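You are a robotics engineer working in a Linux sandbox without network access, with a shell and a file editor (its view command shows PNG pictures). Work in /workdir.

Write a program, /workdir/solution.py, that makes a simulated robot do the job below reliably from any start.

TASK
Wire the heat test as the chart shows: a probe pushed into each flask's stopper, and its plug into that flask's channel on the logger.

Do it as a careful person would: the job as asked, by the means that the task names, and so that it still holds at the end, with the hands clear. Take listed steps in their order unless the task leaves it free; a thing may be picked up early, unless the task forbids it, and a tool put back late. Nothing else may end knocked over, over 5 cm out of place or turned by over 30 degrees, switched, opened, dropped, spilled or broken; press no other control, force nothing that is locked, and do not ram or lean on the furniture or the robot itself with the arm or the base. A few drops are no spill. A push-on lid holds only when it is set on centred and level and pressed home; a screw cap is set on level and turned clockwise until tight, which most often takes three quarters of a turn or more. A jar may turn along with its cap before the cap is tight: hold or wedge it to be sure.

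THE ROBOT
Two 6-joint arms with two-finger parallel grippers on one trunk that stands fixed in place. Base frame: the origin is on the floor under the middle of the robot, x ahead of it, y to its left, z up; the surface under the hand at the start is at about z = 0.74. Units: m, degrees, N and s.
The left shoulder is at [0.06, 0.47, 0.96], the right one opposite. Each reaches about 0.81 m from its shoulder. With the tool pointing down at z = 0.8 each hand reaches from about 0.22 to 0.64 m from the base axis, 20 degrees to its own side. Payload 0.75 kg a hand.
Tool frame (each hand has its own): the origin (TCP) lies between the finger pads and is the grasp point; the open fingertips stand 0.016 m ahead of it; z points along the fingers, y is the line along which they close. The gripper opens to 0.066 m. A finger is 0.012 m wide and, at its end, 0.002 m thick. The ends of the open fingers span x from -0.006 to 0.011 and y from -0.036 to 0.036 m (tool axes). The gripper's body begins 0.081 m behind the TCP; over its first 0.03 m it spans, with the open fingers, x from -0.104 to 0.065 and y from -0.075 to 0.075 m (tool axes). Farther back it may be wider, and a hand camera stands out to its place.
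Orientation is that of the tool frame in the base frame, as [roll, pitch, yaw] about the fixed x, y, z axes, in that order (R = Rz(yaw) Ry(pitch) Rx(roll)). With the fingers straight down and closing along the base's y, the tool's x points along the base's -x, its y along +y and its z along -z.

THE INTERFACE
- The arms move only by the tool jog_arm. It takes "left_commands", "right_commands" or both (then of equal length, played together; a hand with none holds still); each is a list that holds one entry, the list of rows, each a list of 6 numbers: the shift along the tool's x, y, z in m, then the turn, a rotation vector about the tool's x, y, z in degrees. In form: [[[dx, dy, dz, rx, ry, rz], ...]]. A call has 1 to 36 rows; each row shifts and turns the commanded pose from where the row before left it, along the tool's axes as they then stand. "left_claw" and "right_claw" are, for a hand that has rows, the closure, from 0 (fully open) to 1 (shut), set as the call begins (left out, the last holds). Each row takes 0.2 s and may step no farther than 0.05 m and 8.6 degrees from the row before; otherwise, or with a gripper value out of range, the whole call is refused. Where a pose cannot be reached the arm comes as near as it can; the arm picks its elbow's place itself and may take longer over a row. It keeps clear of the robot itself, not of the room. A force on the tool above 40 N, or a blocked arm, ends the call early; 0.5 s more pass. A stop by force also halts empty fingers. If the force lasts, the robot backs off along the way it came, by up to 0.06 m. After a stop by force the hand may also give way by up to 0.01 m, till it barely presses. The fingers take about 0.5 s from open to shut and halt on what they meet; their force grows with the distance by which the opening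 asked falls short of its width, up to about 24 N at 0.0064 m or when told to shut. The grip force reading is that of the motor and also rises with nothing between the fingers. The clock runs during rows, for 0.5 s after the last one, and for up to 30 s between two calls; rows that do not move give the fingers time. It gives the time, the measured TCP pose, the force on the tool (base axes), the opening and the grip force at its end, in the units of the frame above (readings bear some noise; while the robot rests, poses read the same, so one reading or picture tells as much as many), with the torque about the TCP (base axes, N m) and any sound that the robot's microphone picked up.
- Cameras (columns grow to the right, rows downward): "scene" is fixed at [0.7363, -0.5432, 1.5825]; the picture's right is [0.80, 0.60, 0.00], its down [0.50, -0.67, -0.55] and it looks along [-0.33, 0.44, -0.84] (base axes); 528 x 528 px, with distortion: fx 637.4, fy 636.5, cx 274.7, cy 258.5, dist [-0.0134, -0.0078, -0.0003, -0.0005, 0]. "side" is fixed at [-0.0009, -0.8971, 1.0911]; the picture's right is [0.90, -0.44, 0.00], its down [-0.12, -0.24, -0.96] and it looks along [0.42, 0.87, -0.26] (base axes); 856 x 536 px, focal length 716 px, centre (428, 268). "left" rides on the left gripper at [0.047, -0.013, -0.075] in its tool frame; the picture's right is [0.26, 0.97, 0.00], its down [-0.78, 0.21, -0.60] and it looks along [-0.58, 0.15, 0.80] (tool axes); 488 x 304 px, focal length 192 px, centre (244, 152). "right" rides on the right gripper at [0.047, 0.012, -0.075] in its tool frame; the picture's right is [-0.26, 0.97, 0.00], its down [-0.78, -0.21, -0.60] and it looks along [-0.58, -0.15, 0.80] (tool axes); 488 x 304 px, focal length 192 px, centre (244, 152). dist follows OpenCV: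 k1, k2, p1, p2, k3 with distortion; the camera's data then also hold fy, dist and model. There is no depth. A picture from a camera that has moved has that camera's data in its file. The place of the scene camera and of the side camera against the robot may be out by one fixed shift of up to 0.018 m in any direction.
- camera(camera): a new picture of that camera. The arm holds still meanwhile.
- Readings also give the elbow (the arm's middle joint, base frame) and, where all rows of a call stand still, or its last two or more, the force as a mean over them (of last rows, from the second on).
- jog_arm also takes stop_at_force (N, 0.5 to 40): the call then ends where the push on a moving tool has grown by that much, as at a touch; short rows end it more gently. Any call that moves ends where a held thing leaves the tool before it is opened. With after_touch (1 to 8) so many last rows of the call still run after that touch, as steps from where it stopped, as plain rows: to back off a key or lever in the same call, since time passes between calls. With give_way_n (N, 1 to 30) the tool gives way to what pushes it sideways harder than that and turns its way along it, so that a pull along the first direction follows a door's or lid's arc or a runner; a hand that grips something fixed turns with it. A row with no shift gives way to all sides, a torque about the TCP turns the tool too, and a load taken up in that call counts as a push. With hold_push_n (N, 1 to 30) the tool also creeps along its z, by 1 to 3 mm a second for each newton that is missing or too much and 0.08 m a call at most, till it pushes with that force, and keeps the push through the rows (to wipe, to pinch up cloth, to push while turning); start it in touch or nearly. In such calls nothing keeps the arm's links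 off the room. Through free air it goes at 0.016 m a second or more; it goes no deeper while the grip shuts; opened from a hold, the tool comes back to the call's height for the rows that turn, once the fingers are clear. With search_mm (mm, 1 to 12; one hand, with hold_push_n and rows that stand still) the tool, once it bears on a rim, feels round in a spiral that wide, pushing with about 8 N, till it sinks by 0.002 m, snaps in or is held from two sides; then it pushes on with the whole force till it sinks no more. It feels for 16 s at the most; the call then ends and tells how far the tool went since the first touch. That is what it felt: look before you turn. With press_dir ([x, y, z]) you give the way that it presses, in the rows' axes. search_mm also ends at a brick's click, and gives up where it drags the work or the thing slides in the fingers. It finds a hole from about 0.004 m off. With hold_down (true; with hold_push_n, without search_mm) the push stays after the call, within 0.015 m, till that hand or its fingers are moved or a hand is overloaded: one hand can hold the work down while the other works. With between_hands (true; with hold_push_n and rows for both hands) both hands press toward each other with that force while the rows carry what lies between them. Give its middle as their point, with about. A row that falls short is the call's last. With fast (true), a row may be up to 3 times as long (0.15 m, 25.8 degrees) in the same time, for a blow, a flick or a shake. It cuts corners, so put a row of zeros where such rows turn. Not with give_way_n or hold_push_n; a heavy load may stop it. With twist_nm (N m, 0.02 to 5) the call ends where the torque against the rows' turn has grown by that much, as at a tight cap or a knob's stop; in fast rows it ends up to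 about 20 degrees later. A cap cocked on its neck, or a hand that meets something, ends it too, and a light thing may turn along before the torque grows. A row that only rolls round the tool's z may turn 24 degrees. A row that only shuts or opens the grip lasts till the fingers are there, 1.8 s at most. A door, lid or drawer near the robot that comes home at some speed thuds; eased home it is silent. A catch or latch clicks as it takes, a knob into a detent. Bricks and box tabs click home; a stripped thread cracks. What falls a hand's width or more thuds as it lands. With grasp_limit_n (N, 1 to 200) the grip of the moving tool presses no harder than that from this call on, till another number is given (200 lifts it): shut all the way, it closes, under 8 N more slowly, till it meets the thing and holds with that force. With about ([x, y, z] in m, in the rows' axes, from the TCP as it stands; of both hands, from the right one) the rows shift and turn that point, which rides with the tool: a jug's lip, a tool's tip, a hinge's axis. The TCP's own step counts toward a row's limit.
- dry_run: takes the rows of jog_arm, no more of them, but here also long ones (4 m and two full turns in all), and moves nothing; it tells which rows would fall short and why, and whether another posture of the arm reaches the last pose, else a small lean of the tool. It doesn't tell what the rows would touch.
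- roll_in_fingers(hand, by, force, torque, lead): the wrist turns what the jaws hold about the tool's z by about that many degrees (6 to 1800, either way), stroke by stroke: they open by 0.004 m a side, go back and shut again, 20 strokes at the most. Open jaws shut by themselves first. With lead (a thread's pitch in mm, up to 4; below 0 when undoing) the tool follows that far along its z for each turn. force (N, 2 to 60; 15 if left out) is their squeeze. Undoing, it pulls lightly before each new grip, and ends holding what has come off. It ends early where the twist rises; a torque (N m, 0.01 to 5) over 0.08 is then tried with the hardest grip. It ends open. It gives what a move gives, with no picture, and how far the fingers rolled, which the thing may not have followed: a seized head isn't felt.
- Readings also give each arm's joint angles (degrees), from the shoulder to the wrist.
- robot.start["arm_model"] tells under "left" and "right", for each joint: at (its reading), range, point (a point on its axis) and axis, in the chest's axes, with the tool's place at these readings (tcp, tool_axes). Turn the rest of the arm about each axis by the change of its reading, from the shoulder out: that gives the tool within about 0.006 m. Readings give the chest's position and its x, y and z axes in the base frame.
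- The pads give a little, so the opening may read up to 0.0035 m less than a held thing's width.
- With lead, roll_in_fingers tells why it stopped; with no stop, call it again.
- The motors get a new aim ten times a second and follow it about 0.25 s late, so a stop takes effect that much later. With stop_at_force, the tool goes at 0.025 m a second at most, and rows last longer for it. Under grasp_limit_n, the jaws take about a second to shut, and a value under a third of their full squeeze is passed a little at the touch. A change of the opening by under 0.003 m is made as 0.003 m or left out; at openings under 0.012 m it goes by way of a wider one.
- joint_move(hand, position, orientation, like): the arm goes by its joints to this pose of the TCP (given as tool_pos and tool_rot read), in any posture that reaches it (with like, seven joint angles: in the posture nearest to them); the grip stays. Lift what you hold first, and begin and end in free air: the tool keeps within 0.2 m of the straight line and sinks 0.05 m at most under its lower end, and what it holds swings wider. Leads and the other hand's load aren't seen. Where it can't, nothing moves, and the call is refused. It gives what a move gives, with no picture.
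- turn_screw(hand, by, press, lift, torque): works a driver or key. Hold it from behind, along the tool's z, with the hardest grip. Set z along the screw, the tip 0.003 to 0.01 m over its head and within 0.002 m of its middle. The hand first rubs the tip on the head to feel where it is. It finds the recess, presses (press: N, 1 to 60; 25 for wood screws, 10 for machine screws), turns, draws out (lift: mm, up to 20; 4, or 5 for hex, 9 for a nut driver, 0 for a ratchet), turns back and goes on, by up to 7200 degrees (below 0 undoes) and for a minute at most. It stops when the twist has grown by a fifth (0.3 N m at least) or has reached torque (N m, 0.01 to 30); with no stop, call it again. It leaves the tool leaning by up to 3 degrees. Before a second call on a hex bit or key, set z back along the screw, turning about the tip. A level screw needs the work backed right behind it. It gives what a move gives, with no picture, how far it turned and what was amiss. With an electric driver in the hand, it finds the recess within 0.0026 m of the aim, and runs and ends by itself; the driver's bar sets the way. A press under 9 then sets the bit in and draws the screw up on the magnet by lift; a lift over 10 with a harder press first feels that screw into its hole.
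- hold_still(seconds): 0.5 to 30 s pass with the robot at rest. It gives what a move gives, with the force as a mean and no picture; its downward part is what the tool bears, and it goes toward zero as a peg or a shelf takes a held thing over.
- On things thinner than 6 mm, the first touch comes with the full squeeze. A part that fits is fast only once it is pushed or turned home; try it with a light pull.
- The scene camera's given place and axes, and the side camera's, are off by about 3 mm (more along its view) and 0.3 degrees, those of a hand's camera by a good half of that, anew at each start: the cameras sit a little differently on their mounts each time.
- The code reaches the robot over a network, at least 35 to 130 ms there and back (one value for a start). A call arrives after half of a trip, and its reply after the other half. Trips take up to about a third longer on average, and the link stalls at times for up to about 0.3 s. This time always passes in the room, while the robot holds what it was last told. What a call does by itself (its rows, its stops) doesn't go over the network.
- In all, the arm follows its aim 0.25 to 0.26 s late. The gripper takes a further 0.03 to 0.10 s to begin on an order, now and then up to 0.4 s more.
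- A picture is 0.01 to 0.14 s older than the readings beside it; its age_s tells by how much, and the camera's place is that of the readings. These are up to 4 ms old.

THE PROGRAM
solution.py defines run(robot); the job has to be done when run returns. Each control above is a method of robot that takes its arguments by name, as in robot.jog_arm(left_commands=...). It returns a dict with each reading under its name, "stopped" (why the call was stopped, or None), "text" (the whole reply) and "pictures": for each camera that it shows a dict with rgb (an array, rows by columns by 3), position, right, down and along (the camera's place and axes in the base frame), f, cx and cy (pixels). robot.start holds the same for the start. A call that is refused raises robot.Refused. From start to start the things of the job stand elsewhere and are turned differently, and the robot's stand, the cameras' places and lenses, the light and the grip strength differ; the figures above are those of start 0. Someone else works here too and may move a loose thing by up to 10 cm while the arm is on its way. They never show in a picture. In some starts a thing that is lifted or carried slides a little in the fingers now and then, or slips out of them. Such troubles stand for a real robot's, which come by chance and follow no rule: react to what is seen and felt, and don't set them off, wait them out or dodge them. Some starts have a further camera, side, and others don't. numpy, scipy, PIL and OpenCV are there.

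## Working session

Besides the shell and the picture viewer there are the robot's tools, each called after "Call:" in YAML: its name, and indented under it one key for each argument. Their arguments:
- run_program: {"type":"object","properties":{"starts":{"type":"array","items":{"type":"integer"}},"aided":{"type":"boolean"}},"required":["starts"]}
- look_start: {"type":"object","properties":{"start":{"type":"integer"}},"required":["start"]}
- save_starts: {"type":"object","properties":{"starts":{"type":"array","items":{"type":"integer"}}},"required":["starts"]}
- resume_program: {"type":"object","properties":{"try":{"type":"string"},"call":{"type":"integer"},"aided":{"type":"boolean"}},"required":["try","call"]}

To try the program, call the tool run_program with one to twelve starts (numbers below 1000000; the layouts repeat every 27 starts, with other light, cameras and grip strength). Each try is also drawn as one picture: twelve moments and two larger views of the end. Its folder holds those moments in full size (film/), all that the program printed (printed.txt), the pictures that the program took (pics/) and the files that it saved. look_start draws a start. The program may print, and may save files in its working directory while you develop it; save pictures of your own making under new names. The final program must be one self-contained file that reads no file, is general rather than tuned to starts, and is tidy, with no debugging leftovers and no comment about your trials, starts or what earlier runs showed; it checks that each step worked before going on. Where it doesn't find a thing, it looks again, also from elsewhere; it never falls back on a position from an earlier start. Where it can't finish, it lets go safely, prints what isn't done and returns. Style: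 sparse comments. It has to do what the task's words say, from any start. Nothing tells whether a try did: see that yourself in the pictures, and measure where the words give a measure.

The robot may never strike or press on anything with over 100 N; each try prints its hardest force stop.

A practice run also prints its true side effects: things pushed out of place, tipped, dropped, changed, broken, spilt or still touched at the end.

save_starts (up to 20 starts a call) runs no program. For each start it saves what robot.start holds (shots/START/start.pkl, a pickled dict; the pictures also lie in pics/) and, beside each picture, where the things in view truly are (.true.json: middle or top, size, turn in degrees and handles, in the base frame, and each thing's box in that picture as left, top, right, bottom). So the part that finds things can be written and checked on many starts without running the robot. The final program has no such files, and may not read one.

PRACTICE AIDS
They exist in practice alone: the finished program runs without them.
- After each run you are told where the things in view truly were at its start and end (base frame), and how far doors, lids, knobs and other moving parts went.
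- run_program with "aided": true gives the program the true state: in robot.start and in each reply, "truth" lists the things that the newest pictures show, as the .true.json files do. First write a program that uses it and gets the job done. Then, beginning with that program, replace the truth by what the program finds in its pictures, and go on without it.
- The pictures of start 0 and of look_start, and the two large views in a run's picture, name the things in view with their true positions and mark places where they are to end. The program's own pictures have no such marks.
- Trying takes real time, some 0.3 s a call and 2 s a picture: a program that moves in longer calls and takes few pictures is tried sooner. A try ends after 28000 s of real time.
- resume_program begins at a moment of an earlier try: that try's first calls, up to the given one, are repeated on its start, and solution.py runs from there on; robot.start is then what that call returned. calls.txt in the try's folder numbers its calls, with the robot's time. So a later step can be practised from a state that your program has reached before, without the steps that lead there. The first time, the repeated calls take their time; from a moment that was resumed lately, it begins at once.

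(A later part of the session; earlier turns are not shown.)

```bash
cd /workdir; cat runs/018*/out.txt | tail -n +7 | cut -c1-260 | head -90
```

```text
[c56 p26] table 0.7417606683963849 wiring [[0, 1, 2, 3, 5], [3, 1, 4, 0, 2]] [[[0.466, 0.386], [0.399, 0.381], [0.362, 0.364], [0.318, 0.355], [0.267, 0.349]], [[0.455, -0.265], [0.39, -0.242], [0.354, -0.285], [0.319, -0.269], [0.282, -0.3]]]
[c70 p33] scan plug 7 looks; {0: [-1.0, -0.0], 1: [0.0, -2.0], 2: [-0.0, -3.0], 3: [-0.0, -0.0], 4: [-0.0, -1.0]} 5
[c72 p34] scan probe 1 looks; {0: [0.0, -1.0], 1: [0.0, 1.0], 2: [0.0, -0.0], 3: [0.0, 0.0], 4: [0.0, -0.0]} 5
[c72 p34] == grasp plug 1 [ 0.3907 -0.2439] [41.  0.  0.] 5
[c75 p35] refind [0.2 2.  0. ] 0.3 2.7
[c77 p36] refind [-0.1 -0.1  0. ] -0.1 3.2
[c79 p36] down [ 0.3  0.4 -0.4]
[c80 p36] width 0.0126
[c84 p37] scan probe 1 looks; {0: [-0.0, -0.0], 1: [1.0, -30.0], 2: [-0.0, -0.0], 3: [-0.0, -0.0], 4: [-0.0, -0.0]} 5
[c84 p37] partner {1: 1}
[c86 p38] marks [[-31.75, -0.25], [0.75, -0.25], [12.0, 0.0]] 9.9
[c86 p38] hold [-1.7  0.2  0.1] [ 0.1 -0.3] 0.2
[c86 p38] yaw 15 slack [22.] gap [0.0115]
[c94 p41] marks [[-30.5, 0.0], [2.0, 0.0], [14.0, -0.25]] 15.3
[c94 p41] hold [-0.2  0.1  0.1] [ 1.9 -0.5] 0.3
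[c94 p41] spots [[2.7, 1.1], [2.6, 0.1], [2.1, 0.7]]
[c102 p41] tap [[1.4 0.4 5.0] [-0.3 0.7 1.6] [1.0 -0.0 1.3] [0.9 -0.1 1.2] [1.0 0.1 1.2] [1.0 0.0 1.2]] [-1.5 -2.3  6.6]
[c105 p42] mouth [-2.2  0.2  1.2] shift 0.3
[c113 p42] tap [[-0.9 -2.2 3.8] [0.8 -0.4 2.3] [1.1 1.1 0.5] [0.9 0.9 0.1] [-0.4 -1.0 -2.1]] [-0.3 -0.7  2.8]
[c113 p42] entered at [-0.4 -1.  -2.1]
[c114 p42]   push [ 0.2 -0.1 -3.4] [-1.9 -1.1  6.4] [-0.  -0.1 -0. ] chest
[c115 p42]   push [ 0.5 -0.2 -3.7] [-3.9 -2.9  9.7] [ 0.  -0.5  0.1] chest
[c116 p42]   push [ 0.3 -0.2 -7.7] [-4.1 -4.5  7. ] [0.2 0.1 0. ] chest
[c117 p42]   push [ 0.3 -0.3 -8.3] [-7.7 -7.7 11.7] [ 0.2 -0.   0. ] chest
[c118 p42]   push [ 1.  -0.3 -8.9] [-12.2 -12.9  15.1] [-0.  -0.3  0.2] chest
[c119 p42]   push [  1.3  -0.4 -14. ] [-7.7 -9.  14. ] [ 0.2 -0.3 -0. ] heard
[c120 p42]   push [  1.4  -0.4 -14.1] [-5.3 -7.  18.9] [ 0.2 -0.4 -0. ] chest
[c121 p42]   push [  1.6  -0.4 -14.1] [-7.3 -5.  20.4] [ 0.3 -0.5 -0.1] chest
[c122 p43] short -0.1 shift 0.0005000000000000004
[c132 p46] scan plug 2 looks; {0: [6.0, 4.0], 2: [1.0, 3.0], 3: [0.0, 1.0], 4: [1.0, 1.0]} 4
[c134 p47] scan probe 1 looks; {0: [0.0, 0.0], 1: [3.0, -18.0], 2: [0.0, -0.0], 3: [0.0, -0.0], 4: [0.0, -0.0]} 5
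[c134 p47] == grasp plug 2 [ 0.3552 -0.2847] [41.  0.  0.] 5
[c137 p48] refind [-0.3  0.6  0. ] 0.2 2.7
[c139 p49] refind [-0.2 -0.   0. ] -0.1 3.3
[c141 p49] down [-0.   0.3 -0.2]
[c142 p49] width 0.0126
[c146 p50] scan probe 1 looks; {0: [-0.0, 0.0], 1: [-0.0, 0.0], 2: [1.0, -30.0], 3: [-0.0, 0.0], 4: [-0.0, 0.0]} 5
[c146 p50] partner {1: 1, 2: 2}
[c148 p51] marks [[-31.75, 0.5], [0.5, 0.5], [12.0, -0.25]] 9.8
[c148 p51] hold [-1.7  0.2 -0.1] [ 0.4 -0.8] 0.6
[c148 p51] yaw 5 slack [25.] gap [0.0095]
[c156 p54] marks [[-30.25, 0.25], [1.75, 0.25], [14.0, -0.5]] 14.1
[c156 p54] hold [-0.   0.1 -0.2] [ 1.8 -0.9] 0.8
[c156 p54] spots [[2.8, 0.7], [2.4, -0.4], [2.2, 0.5]]
[c164 p54] tap [[1.3 -0.7 3.5] [0.0 -0.7 1.8] [-0.0 -0.6 1.3] [0.4 -0.9 1.4] [0.5 -0.6 1.2] [0.6 -0.5 1.2]] [-2.4 -2.8  9. ]
[c167 p55] mouth [-1.8  0.3  1.2] shift 0.3
[c176 p55] tap [[-0.6 0.3 2.0] [0.2 -0.5 0.4] [0.3 -0.6 -0.6] [0.2 -0.6 -0.7] [0.3 -0.5 -0.8] [0.4 -0.5 -0.8]] [-5.4 -4.9  9.5]
[c187 p55] tap [[-0.5 0.5 2.0] [0.4 -0.2 -0.4] [0.7 -0.6 -0.6] [0.7 -0.7 -0.7] [0.8 -0.7 -0.8] [0.5 -0.5 -0.8]] [-4.9 -5.6  8.2]
[c197 p55] tap [[1.0 1.9 3.0] [0.2 -0.3 1.4] [0.3 -1.1 0.4] [0.9 -1.7 0.4] [0.8 -1.4 0.4]] [2.2 1.4 3.5]
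[c208 p55] tap [[-0.4 -0.4 3.1] [-0.5 -1.0 1.2] [0.6 -1.0 0.9] [0.7 -0.1 -0.7] [0.5 -0.2 -1.8] [0.4 -0.2 -2.6]] [2.2 2.1 3.4]
[c208 p55] entered at [-0.9 -0.2 -2.6]
[c209 p55]   push [ 0.5 -0.4 -3.4] [-7.4 -6.3  7.2] [-0.2  0.2  0.1] chest
[c210 p55]   push [ 1.2 -0.4 -4.1] [-4.9 -2.7  9.7] [ 0.1 -0.5  0.1] chest
[c211 p55]   push [ 1.  -0.5 -7.8] [-7.7 -7.1  9.7] [-0.1 -0.2  0.2] chest
[c212 p55]   push [ 1.2 -0.5 -9.1] [-7.1 -6.1 13. ] [-0.  -0.4  0.1] chest
[c213 p55]   push [ 1.3 -0.5 -9.5] [-6.6 -4.1 13.9] [ 0.1 -0.4  0.1] chest
[c214 p55]   push [  1.   -0.5 -13.8] [-0.6 -1.7 10.4] [ 0.3  0.  -0. ] heard
[c215 p55]   push [  1.4  -0.5 -14.1] [-4.2 -5.  17. ] [-0.1 -0.5  0.1] chest
[c216 p55]   push [  1.4  -0.6 -14.1] [-4.  -2.4 19. ] [-0.1 -0.5  0.3] chest
[c217 p55]   push [  1.4  -0.6 -14.1] [-4.7 -4.6 20.5] [-0.1 -0.5  0.3] chest
[c218 p56] short -0.1 shift 0.0005000000000000004
[c228 p59] scan plug 2 looks; {0: [-2.0, -1.0], 3: [0.0, 0.0], 4: [-0.0, 0.0]} 3
[c230 p60] scan probe 1 looks; {0: [0.0, -0.0], 1: [0.0, -0.0], 2: [0.0, -7.0], 3: [0.0, -0.0], 4: [0.0, -0.0]} 5
[c230 p60] == grasp plug 0 [ 0.4578 -0.2624] [41. -8.  0.] 24
[c233 p61] refind [-2.1 -0.3  0. ] -15.0 1.6
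[c235 p62] refind [-1.  -0.5  0. ] -5.5 3.4
[c239 p62] down [-2.4  4.9 -0.6]
[c240 p62] width 0.0126
[c244 p63] scan probe 1 looks; {0: [1.0, -41.0], 1: [-0.0, 0.0], 2: [0.0, -0.0], 3: [-0.0, 0.0], 4: [0.0, 0.0]} 5
[c247 p64] scan probe 1 looks; {0: [-0.0, -32.0], 1: [-0.0, -0.0], 2: [-0.0, -0.0], 3: [-0.0, -0.0], 4: [-0.0, -0.0]} 5
[c247 p64] partner {1: 1, 2: 2, 0: 0}
[c249 p65] marks [[-29.0, 0.0], [3.5, 0.0], [15.0, -0.25]] 12.3
[c249 p65] hold [0.9 0.1 0.1] [ 1.2 -0.6] 0.3
[c249 p65] yaw 5 slack [25.] gap [0.0096]
[c257 p68] marks [[-30.25, 0.0], [1.75, 0.0], [13.75, -0.25]] 15.1
[c257 p68] hold [-0.2  0.1 -0.2] [ 1.3 -0.6] 0.5
[c257 p68] spots [[3.2, -0.4], [3.0, -1.5], [3.0, -0.4]]
[c265 p68] tap [[1.3 -0.7 3.9] [0.0 0.9 1.3] [0.2 0.8 1.0] [1.9 -1.1 1.1] [2.0 -1.1 1.0] [1.2 -0.5 1.1]] [3.  1.1 6.6]
[c268 p69] mouth [-2.   0.2  1.1] shift 0.0
[c275 p69] tap [[-1.1 -0.4 3.2] [-0.1 -0.5 0.9] [-0.6 -0.1 -1.1] [0.3 -0.6 -2.1]] [-3.5 -3.9  2.6]
[c275 p69] entered at [ 0.3 -0.6 -2.1]
[c276 p69]   push [ 0.3 -0.2 -3. ] [-7.7 -7.2 10.1] [-0.2 -0.3  0. ] chest
[c277 p69]   push [ 1.6 -0.3 -4.4] [-8.5 -5.7  9.9] [-0.1 -0.8  0. ] chest
[c278 p69]   push [ 1.5 -0.3 -8.4] [-2.7 -2.4  7.8] [0.5 0.  0. ] chest
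[c279 p69]   push [ 1.6 -0.1 -9.2] [-5.6 -3.9 11.7] [ 0.3 -0.1  0.2] chest
[c280 p69]   push [  1.4  -0.2 -10. ] [-6.2 -5.8 14.1] [-0.2 -0.4 -0. ] chest
[c281 p69]   push [  1.7  -0.1 -14. ] [-1.4 -0.4 11.5] [ 0.2 -0.3 -0.3] heard
[c282 p69]   push [  1.9  -0.1 -14.2] [-5.6 -4.  17.1] [-0.  -0.4  0. ] chest
[c283 p69]   push [  1.9  -0.1 -14.3] [-5.8 -5.  19.2] [-0.1 -0.7  0.3] chest
[c284 p69]   push [  2.   -0.1 -14.3] [-9.  -8.5 21.7] [-0.1 -0.6  0.3] chest
```

```bash
cd /workdir && tail -n +90 runs/018_start15/out.txt | cut -c1-260 | grep -v ' push ' | tail -n 70; ls runs; wc -l src/*.py
```

```text
[c371 p90] down [0.6 0.1 0. ]
[c372 p90] width 0.0129
[c373 p90] partner {1: 1, 2: 2, 0: 0, 3: 3, 4: 4}
[c375 p91] marks [[-31.25, 0.5], [0.5, 0.5], [12.0, -0.5]] 9.4
[c375 p91] hold [-1.4  0.1 -0.4] [-0.4 -1.2] 0.9
[c375 p91] yaw -5 slack [25.] gap [0.0116]
[c382 p94] marks [[-30.25, 0.25], [1.5, 0.25], [14.0, -0.25]] 14.7
[c382 p94] hold [-0.1  0.2 -0.4] [ 2.2 -0.6] 1.1
[c382 p94] spots [[3.4, 0.1], [2.8, -0.1], [3.1, -0.1]]
[c390 p94] tap [[1.4 0.1 4.7] [0.6 -1.3 2.8] [-0.6 0.5 0.9] [0.5 -0.4 -0.4] [0.7 -0.6 -0.3] [0.8 -0.5 -0.3]] [-0.1 -0.3  7.6]
[c393 p95] mouth [ 0.7  0.3 -0.3] shift 0.3
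[c403 p95] tap [[-0.6 0.6 3.5] [-0.7 0.2 2.4] [-0.1 0.9 0.0] [-0.1 -0.2 -1.5] [0.2 -0.3 -1.8] [0.5 -0.4 -1.9] [0.4 -0.0 -3.6]] [-6.3 -2.5  8.1]
[c403 p95] entered at [ 0.4 -0.  -3.6]
[c409 p96] short -0.1 shift 0.0007500000000000007
[c423 p101] scan probe 4 looks; {0: [-0.0, 1.0], 1: [-0.0, 1.0], 2: [-0.0, 1.0], 3: [-0.0, -0.0], 4: [-4.0, -57.0]} 5
[c423 p101] == grasp probe 3 [0.307  0.3192] [41.  0.  0.] 3
[c426 p102] refind [-0.4  0.6  0. ] -0.1 2.6
[c428 p103] refind [-0.1  0.1  0. ] -1.2 3.3
[c431 p103] down [-0.  -1.2  0.3]
[c432 p103] width 0.0129
[c435 p104] marks [[-34.5, 1.0], [3.75, 1.0], [52.5, -0.75]] 8.5
[c435 p104] hold [ 1.8 -0.1 -0.4] [ 1.3 -0.7] 0.6
[c435 p104] yaw 0 slack [37.] gap [0.0154]
[c442 p107] marks [[-36.5, -0.5], [1.5, -0.5], [49.75, 0.75]] 4.8
[c442 p107] hold [-0.1 -0.3 -0.7] [0.7 0.9] 0.9
[c442 p107] spots [None, [-1.2, -0.3], [-2.1, -0.7]]
[c450 p107] tap [[-0.3 -0.1 0.3] [-0.5 0.0 -0.3] [0.8 -1.0 -0.3] [0.0 -0.1 -0.5] [1.0 -1.2 -0.1]] [-0.4  0.8  7.5]
[c453 p108] mouth [ 3.4  1.9 -0.1] shift 0.5
[c461 p108] tap [[0.1 -0.9 5.6] [0.1 0.2 3.3] [1.1 0.3 -0.1] [1.1 0.3 -0.2] [1.1 0.4 -0.2] [1.0 0.2 -0.3] [1.0 0.2 -0.3]] [-0.5  0.8  6.9]
[c471 p108] tap [[-0.6 0.0 3.3] [-0.8 -0.3 -0.1] [0.1 0.5 0.4] [1.0 -1.1 -0.1] [1.6 -1.6 -0.1] [0.8 -1.3 -0.0]] [ 5.2 -6.1  2. ]
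[c481 p108] tap [[-0.6 0.7 2.8] [1.0 -0.1 0.8] [1.0 0.4 0.5] [1.2 -0.4 -0.2] [0.3 0.5 -0.1] [0.6 0.1 -0.4]] [-3.7  4.5  3.5]
[c492 p108] tap [[-0.8 0.1 3.5] [0.3 -1.9 2.2] [0.2 -0.2 -0.4] [0.5 0.0 -0.4] [0.3 0.1 -0.5] [0.4 0.0 -0.5]] [-2.9  2.5  3.9]
[c503 p108] tap [[-0.2 0.9 4.6] [0.1 2.7 2.8] [0.0 -0.4 0.3] [0.2 -2.0 0.0] [0.1 -0.5 -0.0] [1.5 -1.2 0.1]] [-1.1  1.8  4.4]
[c511 p108] tap [[-0.3 0.0 -0.3] [-0.3 0.3 -0.2] [0.0 -0.1 -0.2] [0.5 -0.3 -0.1]] [-2.3  1.2  5. ]
[c521 p108] tap [[-0.1 -1.4 2.8] [0.6 0.2 1.3] [0.0 1.3 -0.3] [1.0 0.2 0.1] [0.6 0.7 -0.1]] [-4.8  5.7  3. ]
[c531 p108] tap [[-0.2 0.5 6.2] [0.7 1.3 2.5] [0.3 -0.5 1.9] [0.2 -0.5 -0.4] [0.9 -0.6 -0.5] [-1.0 -1.6 -3.0]] [-4.1  4.2 -0.8]
[c531 p108] entered at [-3.6 -1.6 -3. ]
[c548 p109] short -0.8 shift 0.0010000000000000009
[c556 p111] scan probe 1 looks; {0: [-0.0, 1.0], 1: [0.0, 1.0], 2: [0.0, 1.0], 4: [0.0, 1.0]} 4
[c556 p111] == grasp probe 2 [0.363  0.3282] [41.  0.  0.] 3
[c559 p112] refind [-0.5 -1.5  0. ] -0.6 2.6
[c561 p113] refind [ 0.2 -0.   0. ] -0.1 3.3
[c564 p113] down [-0.2  0.3 -1.3]
[c565 p113] width 0.0133
[c568 p114] marks [[-35.75, 0.75], [3.5, 0.75], [52.75, 0.25]] 8.2
[c568 p114] hold [ 0.8 -0.1  0.3] [ 1.9 -0. ] 0.2
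[c568 p114] yaw 0 slack [32.] gap [0.0146]
[c575 p117] marks [[-37.0, 0.0], [1.75, 0.0], [49.75, 0.25]] 7.8
[c575 p117] hold [-0.3 -0.2 -0.1] [0.5 0.4] 0.1
[c575 p117] spots [None, [-1.0, -0.1], None]
[c575 p117] Traceback (most recent call last):
  File "solution.py", line 1334, in run
    try: _run(rec)
         ~~~~^^^^^
  File "solution.py", line 1295, in run
    job.wire()
    ~~~~~~~~^^
  File "solution.py", line 1288, in wire
    self.connect(self.probes, number, self.room.holes[flask], self.room.sockets[socket] + 0.05 * Z)
    ~~~~~~~~~~~~^^^^^^^^^^^^^^^^^^^^^^^^^^^^^^^^^^^^^^^^^^^^^^^^^^^^^^^^^^^^^^^^^^^^^^^^^^^^^^^^^^^
  File "solution.py", line 1269, in connect
    short = fitting.push_home(fitting.enter(tether))
                              ~~~~~~~~~~~~~^^^^^^^^
  File "solution.py", line 1076, in enter
    mouth = self.find_mouth(self.line_up(tether))
                            ~~~~~~~~~~~~^^^^^^^^
  File "solution.py", line 1035, in line_up
    raise Trouble(f'the opening for a {self.kind.name} is not where it was')
<run_path>.Trouble: the opening for a probe is not where it was
[c575 p117] 
003_start0
004_start0
005_start21
006_start21
007_start21
008_start21
009_start0
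009_start10
009_start20
009_start3
010_start21
011_start15
012_start15
013_start15
014_start15
015_start15
016_start15
017_start15
018_start15
   77 src/a_geom.py
  154 src/b_arm.py
  151 src/c_shot.py
  208 src/d_find.py
  114 src/d_read.py
  147 src/e_room.py
  132 src/f_grasp.py
  116 src/g_fit.py
   64 src/h_loose.py
  132 src/i_job.py
 1295 total
```

```bash
cd /workdir && cat src/a_geom.py src/b_arm.py src/c_shot.py
```

```text
"""Wires the heat test: each lead's plug into a logger channel, its probe into that channel's flask."""
from collections import namedtuple

import cv2
import numpy as np
from scipy import ndimage
from scipy.optimize import least_squares, linear_sum_assignment
from scipy.spatial.transform import Rotation

X, Y, Z = np.eye(3)
DEG = np.pi / 180


class Trouble(Exception):
    """A step did not work out."""


def unit(v):
    return v / np.linalg.norm(v, axis=-1, keepdims=True)


def length(v):
    return np.linalg.norm(v, axis=-1)


def heading(angle):
    return np.stack([np.cos(angle), np.sin(angle), 0 * np.asarray(angle)], -1)


def wrap(angle):
    return (angle + np.pi) % (2 * np.pi) - np.pi


def turn(axis, angle):
    """Rotation matrices about one unit axis."""
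    k = np.cross(np.eye(3), axis)
    angle = np.asarray(angle, float)[..., None, None]
    return np.eye(3) + np.sin(angle) * k + (1 - np.cos(angle)) * (k @ k)


def rotation(vector):
    return Rotation.from_rotvec(vector).as_matrix()


def rotation_vector(R):
    return Rotation.from_matrix(R).as_rotvec()


def pose(p, R=np.eye(3)):
    p = np.asarray(p, float)
    T = np.zeros(np.broadcast_shapes(p.shape[:-1], R.shape[:-2]) + (4, 4))
    T[..., :3, :3], T[..., :3, 3], T[..., 3, 3] = R, p, 1
    return T


def inverse(T):
    R = np.swapaxes(T[..., :3, :3], -1, -2)
    return pose(-(R @ T[..., :3, 3:])[..., 0], R)


def apply(T, points):
    return np.asarray(points) @ np.swapaxes(T[..., :3, :3], -1, -2) + (
        T[..., None, :3, 3] if T.ndim > 2 and np.ndim(points) > 1 else T[..., :3, 3])


def shifted(T, by):
    return pose(by) @ T


def placed(tool_point, at, R):
    """The tool pose with orientation R that puts a point of the tool frame at a place."""
    return pose(at - R @ tool_point, R)


def aimed(yaw, tilt, bank=0.0):
    """Fingers down, then tilted forward, banked and yawed."""
    return turn(Z, yaw) @ turn(X, bank) @ turn(Y, -np.asarray(tilt)) @ np.diag([-1.0, 1, -1])


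class Kinematics:
    """Closed-form model of one arm; angles are waist, shoulder, elbow, roll, pitch, roll."""
    SIGN = np.array([-1, 1, 1, -1, 1, -1])
    FLANGE = turn(Y, np.pi / 2)

    def __init__(self, model, chest):
        moving = [i for i, (low, high) in enumerate(model['range']) if high > low]
        points = np.array(model['point'])[moving] + chest
        tool = pose(model['tcp'] + chest, np.array(model['tool_axes']).T)
        self.shoulder = points[1]
        self.links = length(np.diff([points[1], points[2], points[4], tool[:3, 3]], axis=0))
        zero = self.solve(tool) - self.SIGN * np.radians(model['at'])[moving]
        zero[[0, 3, 4, 5]] = 0
        limits = np.radians(model['range'])[moving] * self.SIGN[:, None] + zero[:, None]
        self.low, self.high = np.sort(limits).T

    def joints(self, q):
        """Elbow, wrist and tool pose."""
        q = np.moveaxis(q, -1, 0)
        R = turn(Z, q[0]) @ turn(Y, q[1])
        elbow = self.shoulder + self.links[0] * R[..., 0]
        R = R @ turn(Y, q[2])
        wrist = elbow + self.links[1] * R[..., 0]
        R = R @ turn(X, q[3]) @ turn(Y, q[4]) @ turn(X, q[5])
        return elbow, wrist, pose(wrist + self.links[2] * R[..., 0], R @ self.FLANGE)

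    def tool(self, q):
        return self.joints(q)[2]

    def solve(self, T):
        """Elbow-up angles with a positive wrist pitch; nan where the arm is too short."""
        a, b, c = self.links
        w = T[..., :3, 3] - c * T[..., :3, 2] - self.shoulder
        d = length(w)
        with np.errstate(invalid='ignore'):
            q0 = np.arctan2(w[..., 1], w[..., 0])
            q1 = -np.arcsin(w[..., 2] / d) - np.arccos((a * a + d * d - b * b) / (2 * a * d))
            q2 = np.arccos((d * d - a * a - b * b) / (2 * a * b))
            M = turn(Y, -q1 - q2) @ turn(Z, -q0) @ T[..., :3, :3] @ self.FLANGE.T
            return np.stack([q0, q1, q2, np.arctan2(M[..., 1, 0], -M[..., 2, 0]),
                             np.arccos(np.clip(M[..., 0, 0], -1, 1)),
                             np.arctan2(M[..., 0, 1], M[..., 0, 2])], -1)

    def room(self, q):
        """Least angle left before a joint limit, a straight elbow or a straight wrist."""
        room = np.minimum(np.minimum(q - self.low, self.high - q).min(-1),
                          np.minimum(q[..., 2], q[..., 4]) - 8 * DEG)
        return np.nan_to_num(room, nan=-1.0)


class Arm:
    """One arm with its calibration; poses are true poses in the base frame."""
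    OPENING = 0.066
    FRICTION = np.array([0.12, 0.72, 0.36, 0.18, 0.26, 0.08]) * DEG

    def __init__(self, robot, side):
        self.robot, self.side = robot, side
        self.sign = 1 if side == 'left' else -1
        start = robot.start
        self.kin = Kinematics(start['arm_model'][side], np.array(start['chest position']))
        self.calibration = np.zeros(15)
        self.read(start)
        self.aim = self.q.copy()
        self.drag = np.zeros(6)
        self.mount = self.lens = None

    def read(self, reply):
        R = Rotation.from_euler('xyz', reply[self.side + '_tool_rot'], degrees=True).as_matrix()
        self.q = self.kin.solve(pose(reply[self.side + '_tool_pos'], R))
        self.width = reply[self.side + '_gripper_width']
        self.force = np.array(reply[self.side + '_wrist_force'])

    def tool(self, q=None, calibration=None):
        c = self.calibration if calibration is None else calibration
        return shifted(self.kin.tool((self.q if q is None else q) + c[:6]), c[6:9])

    def eye(self, calibration=None):
        """The camera's pose in the tool frame."""
        c = self.calibration if calibration is None else calibration
        return self.mount @ pose(c[9:12], rotation(c[12:]))

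    def solve(self, T):
        return self.kin.solve(shifted(T, -self.calibration[6:9])) - self.calibration[:6]

    def send(self, aims, width=None):
        """Play a list of commanded joint angles."""
        options = {} if width is None else {self.side + '_claw': float(np.clip(1 - width / self.OPENING, 0, 1))}
        for first in range(0, len(aims), 36):
            part = np.array(aims[first:first + 36])
            poses = self.kin.tool(np.vstack([self.aim, part]))
            steps = inverse(poses[:-1]) @ poses[1:]
            rows = np.hstack([steps[:, :3, 3], rotation_vector(steps[:, :3, :3]) / DEG])
            lead = self.aim - self.q
            reply = self.robot.jog_arm(**{self.side + '_commands': [rows.tolist()]}, **options)
            self.read(reply)
            self.aim = part[-1]
            self.drag = np.clip(self.drag + self.aim - self.q - lead, -self.FRICTION, self.FRICTION)
            if reply['stopped'] or length(poses[-1, :3, 3] - self.kin.tool(self.q)[:3, 3]) > 0.055:
                self.aim, self.drag = self.q.copy(), np.zeros(6)
                raise Trouble(f"the {self.side} arm was stopped ({reply['stopped'] or 'it fell short'})")

    def steps_to(self, q, step):
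        """Joint-space steps from the present command to q."""
        count = 1
        while True:
            aims = np.linspace(self.aim, q, count + 1)
            T = self.kin.tool(aims)
            steps = inverse(T[:-1]) @ T[1:]
            need = max(length(steps[:, :3, 3]).max() / step, np.abs(aims[1] - aims[0]).max() / (8 * DEG),
                       length(rotation_vector(steps[:, :3, :3])).max() / min(7.5 * DEG, 5 * step))
            if need <= 1:
                return aims[1:]
            count = max(count + 1, int(count * need))

    def move(self, q, step=0.03):
        """Go to joint angles, leading each joint by its friction."""
        if not self.kin.room(q) > -6 * DEG:
            raise Trouble(f'a pose is out of reach of the {self.side} arm')
        error = q - self.q
        drag = self.drag + (np.sign(error) * self.FRICTION - self.drag) * np.minimum(abs(error) / (0.1 * DEG), 1)
        keep = 1 if abs(error).max() < 6 * DEG else 0.3
        self.send(self.steps_to(q + drag + keep * self.sag(), step))

    def glide(self, T, step=0.01):
        self.move(self.solve(T), step)

    def settle(self, T, point, within, tries=3):
        """Correct until a point of the tool frame is where this pose puts it."""
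        for _ in range(tries):
            if length(apply(self.tool(), point) - apply(T, point)) < within:
                break
            self.glide(T, 0.004)

    def sag(self):
        """How far the command leads the joints, friction aside."""
        return self.aim - self.q - self.drag

    def relax(self, sag):
        """Take back any push that the command has built up since it had this sag."""
        self.send(self.steps_to(self.q + sag, 0.012))
        self.drag = np.zeros(6)

    def jaws(self, width):
        self.send([self.aim] * 4, width)

    def shoot(self):
        picture = self.robot.camera(camera=self.side)['pictures'][self.side]
        if self.mount is None:
            self.mount = inverse(self.kin.tool(self.q)) @ camera_pose(picture)
        shot = Shot(self, picture)
        self.lens = self.lens or shot
        return shot


def camera_pose(picture):
    axes = np.c_[picture['right'], picture['down'], picture['along']]
    return pose(picture['position'], Rotation.from_matrix(axes).as_matrix())


class Shot:
    """A picture of a hand camera."""

    def __init__(self, arm, picture):
        self.arm, self.width = arm, arm.width
        self.rgb = np.asarray(picture['rgb'], np.float32)
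        self.f, self.centre = picture['f'], np.array([picture['cx'] - 0.5, picture['cy'] - 0.5])
        self.q = arm.kin.solve(camera_pose(picture) @ inverse(arm.mount))
        self.locate()

    def locate(self):
        self.tool = self.arm.tool(self.q)
        self.pose = self.tool @ self.arm.eye()
        self.origin = self.pose[:3, 3]

    def sight(self, pixels):
        """Lines of sight in the camera's frame."""
        flat = (np.asarray(pixels) - self.centre) / self.f
        return unit(np.concatenate([flat, np.ones_like(flat[..., :1])], -1))

    def rays(self, pixels):
        return self.sight(pixels) @ self.pose[:3, :3].T

    def project(self, points):
        p = (points - self.origin) @ self.pose[:3, :3]
        return self.centre + self.f * p[..., :2] / np.maximum(p[..., 2:], 1e-3)

    def at_height(self, pixels, z):
        rays = self.rays(pixels)
        return self.origin + rays * (z - self.origin[2]) / rays[..., 2:]

    def free(self, pixels):
        """Which pixels lie in the picture and clear of the fingers."""
        eye = self.arm.eye()
        rays, (x, y, z) = self.sight(pixels) @ eye[:3, :3].T, eye[:3, 3]
        near = (0.015 - 0.36 * z - x) / np.minimum(rays[..., 0] + 0.36 * rays[..., 2], -1e-3)
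        far = (-0.010 + 0.36 * z - x) / np.minimum(rays[..., 0] - 0.36 * rays[..., 2], -1e-3)
        aside = np.maximum(abs(y + near * rays[..., 1]), abs(y + far * rays[..., 1]))
        inside = (abs(pixels - self.centre) < self.centre - 1).all(-1)
        return inside & ((z + near * rays[..., 2] > 0.021) | (aside < self.width / 2 - 0.0003))

    def sees(self, points):
        return self.free(self.project(points))

    def sample(self, points, image=None):
        """Colours where these points appear."""
        pixels = self.project(points).astype(np.float32)
        image = self.rgb if image is None else image
        grid = pixels if pixels.ndim == 3 else pixels.reshape(-1, 1, 2)
        values = cv2.remap(image, grid, None, cv2.INTER_LINEAR, borderMode=cv2.BORDER_REPLICATE)
        return values.reshape(pixels.shape[:-1] + image.shape[2:])


def features(shot):
    grey = np.sqrt(shot.rgb.mean(2) * 255).astype(np.uint8)
    sift = cv2.SIFT_create(contrastThreshold=0.02, enable_precise_upscale=True)
    points, words = sift.detectAndCompute(grey, None)
    pixels = np.array([p.pt for p in points])
    keep = shot.free(pixels) & shot.free(pixels + [0, 6]) & np.array([p.size < 9 for p in points])
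    words = words[keep]
    return shot.sight(pixels[keep]), np.sqrt(words / words.sum(1, keepdims=True))


def calibrate(arms, shots):
    """Fit joint offsets, base shifts and camera mounts so that matched lines of sight meet.

    Returns the points where they meet.
    """
    found = [features(shot) for shot in shots]
    first, second, a, b = [], [], [], []
    for i, (sights_i, words_i) in enumerate(found):
        for j, (sights_j, words_j) in enumerate(found[:i]):
            gap = np.sqrt(np.maximum(2 - 2 * words_i @ words_j.T, 0))
            best, own = gap.argmin(1), np.arange(len(gap))
            two = np.partition(gap, 1, axis=1)
            good = (two[:, 0] < 0.8 * two[:, 1]) & (gap.argmin(0)[best] == own)
            if good.sum() >= 8:
                first += [i] * good.sum()
                second += [j] * good.sum()
                a.append(sights_i[good])
                b.append(sights_j[best[good]])
    if not a:
        raise Trouble('no features to calibrate the arms')
    first, second, a, b = np.array(first), np.array(second), np.vstack(a), np.vstack(b)
    owner = np.array([arms.index(shot.arm) for shot in shots])
    q = np.array([shot.q for shot in shots])
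    spread = np.tile(np.r_[np.radians([0.8, 0.4, 0.4, 2.2, 1.6, 2.8]), [0.0007] * 3,
                           0.0012, 0.0012, 0.0022, [0.18 * DEG] * 3], len(arms))

    def lines(x):
        cameras = np.zeros((len(shots), 4, 4))
        for k, (arm, c) in enumerate(zip(arms, (x * spread).reshape(len(arms), -1))):
            cameras[owner == k] = arm.tool(q[owner == k], c) @ arm.eye(c)
        u = np.einsum('nij,nj->ni', cameras[first, :3, :3], a)
        v = np.einsum('nij,nj->ni', cameras[second, :3, :3], b)
        return cameras[first, :3, 3], cameras[second, :3, 3] - cameras[first, :3, 3], u, v

    def misses(x):
        _, base, u, v = lines(x)
        across = np.cross(base, u), np.cross(base, v)
        return shots[0].f * (across[0] * v).sum(1) / np.hypot(*map(length, across))

    x = np.zeros(len(spread))
    for scale in np.geomspace(8, 0.5, 16):
        miss = misses(x)
        slope = np.stack([(misses(x + 1e-3 * e) - miss) / 1e-3 for e in np.eye(len(x))], 1)
        weight = 1 / (1 + (miss / scale) ** 2) ** 2 / (2 * scale) ** 2
        x -= np.linalg.solve(slope.T * weight @ slope + np.eye(len(x)), slope.T * weight @ miss + x)
    for arm, c in zip(arms, (x * spread).reshape(len(arms), -1)):
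        arm.calibration = c
    for shot in shots:
        shot.locate()
    agree = abs(misses(x)) < 1
    debug('calibration', len(agree), agree.sum(), np.median(abs(misses(x)[agree])), '\n', (x * spread).reshape(2, -1) / ([DEG] * 6 + [1e-3] * 6 + [DEG] * 3))
    if min((agree & (owner[first] == k) & (owner[second] == k)).sum() for k in range(len(arms))) < 150:
        raise Trouble('too few features to calibrate the arms')
    origin, base, u, v = lines(x)
    normal = np.cross(u, v)
    depth = (np.cross(base, v) * normal).sum(1) / (normal ** 2).sum(1)
    return (origin + u * depth[:, None])[agree & (depth > 0.05) & (length(normal) > 0.15)]


def sheet(origin, down, right, size, step):
    """A grid of points on a plane."""
    rows, columns = (np.arange(0, side, step) for side in size)
    return origin + rows[:, None, None] * down + columns[:, None] * right


def level_sheet(centre, half, step):
    half = np.broadcast_to(half, 2)
    return sheet(centre - np.r_[half, 0], X, Y, 2 * half, step)


def mosaic(shots, points, count=5):
    """The look of a plane: the median of the sharpest views of each point, nan where unseen."""
    normal = unit(np.cross(points[1, 0] - points[0, 0], points[0, 1] - points[0, 0]))
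    worth = np.array([shot.sees(points) * abs((points - shot.origin) @ normal) / length(points - shot.origin) ** 2
                      for shot in shots], np.float32)
    best = np.argsort(-worth, 0)[:count]
    colours = np.take_along_axis(np.array([shot.sample(points) for shot in shots]), best[..., None], 0)
    seen = np.take_along_axis(worth, best, 0) > 0
    colours = np.sort(np.where(seen[..., None], colours, np.nan), 0)
    middle = np.maximum(seen.sum(0) - 1, 0)[None, ..., None] / 2
    return sum(np.take_along_axis(colours, f(middle).astype(int), 0)[0] for f in (np.floor, np.ceil)) / 2
```

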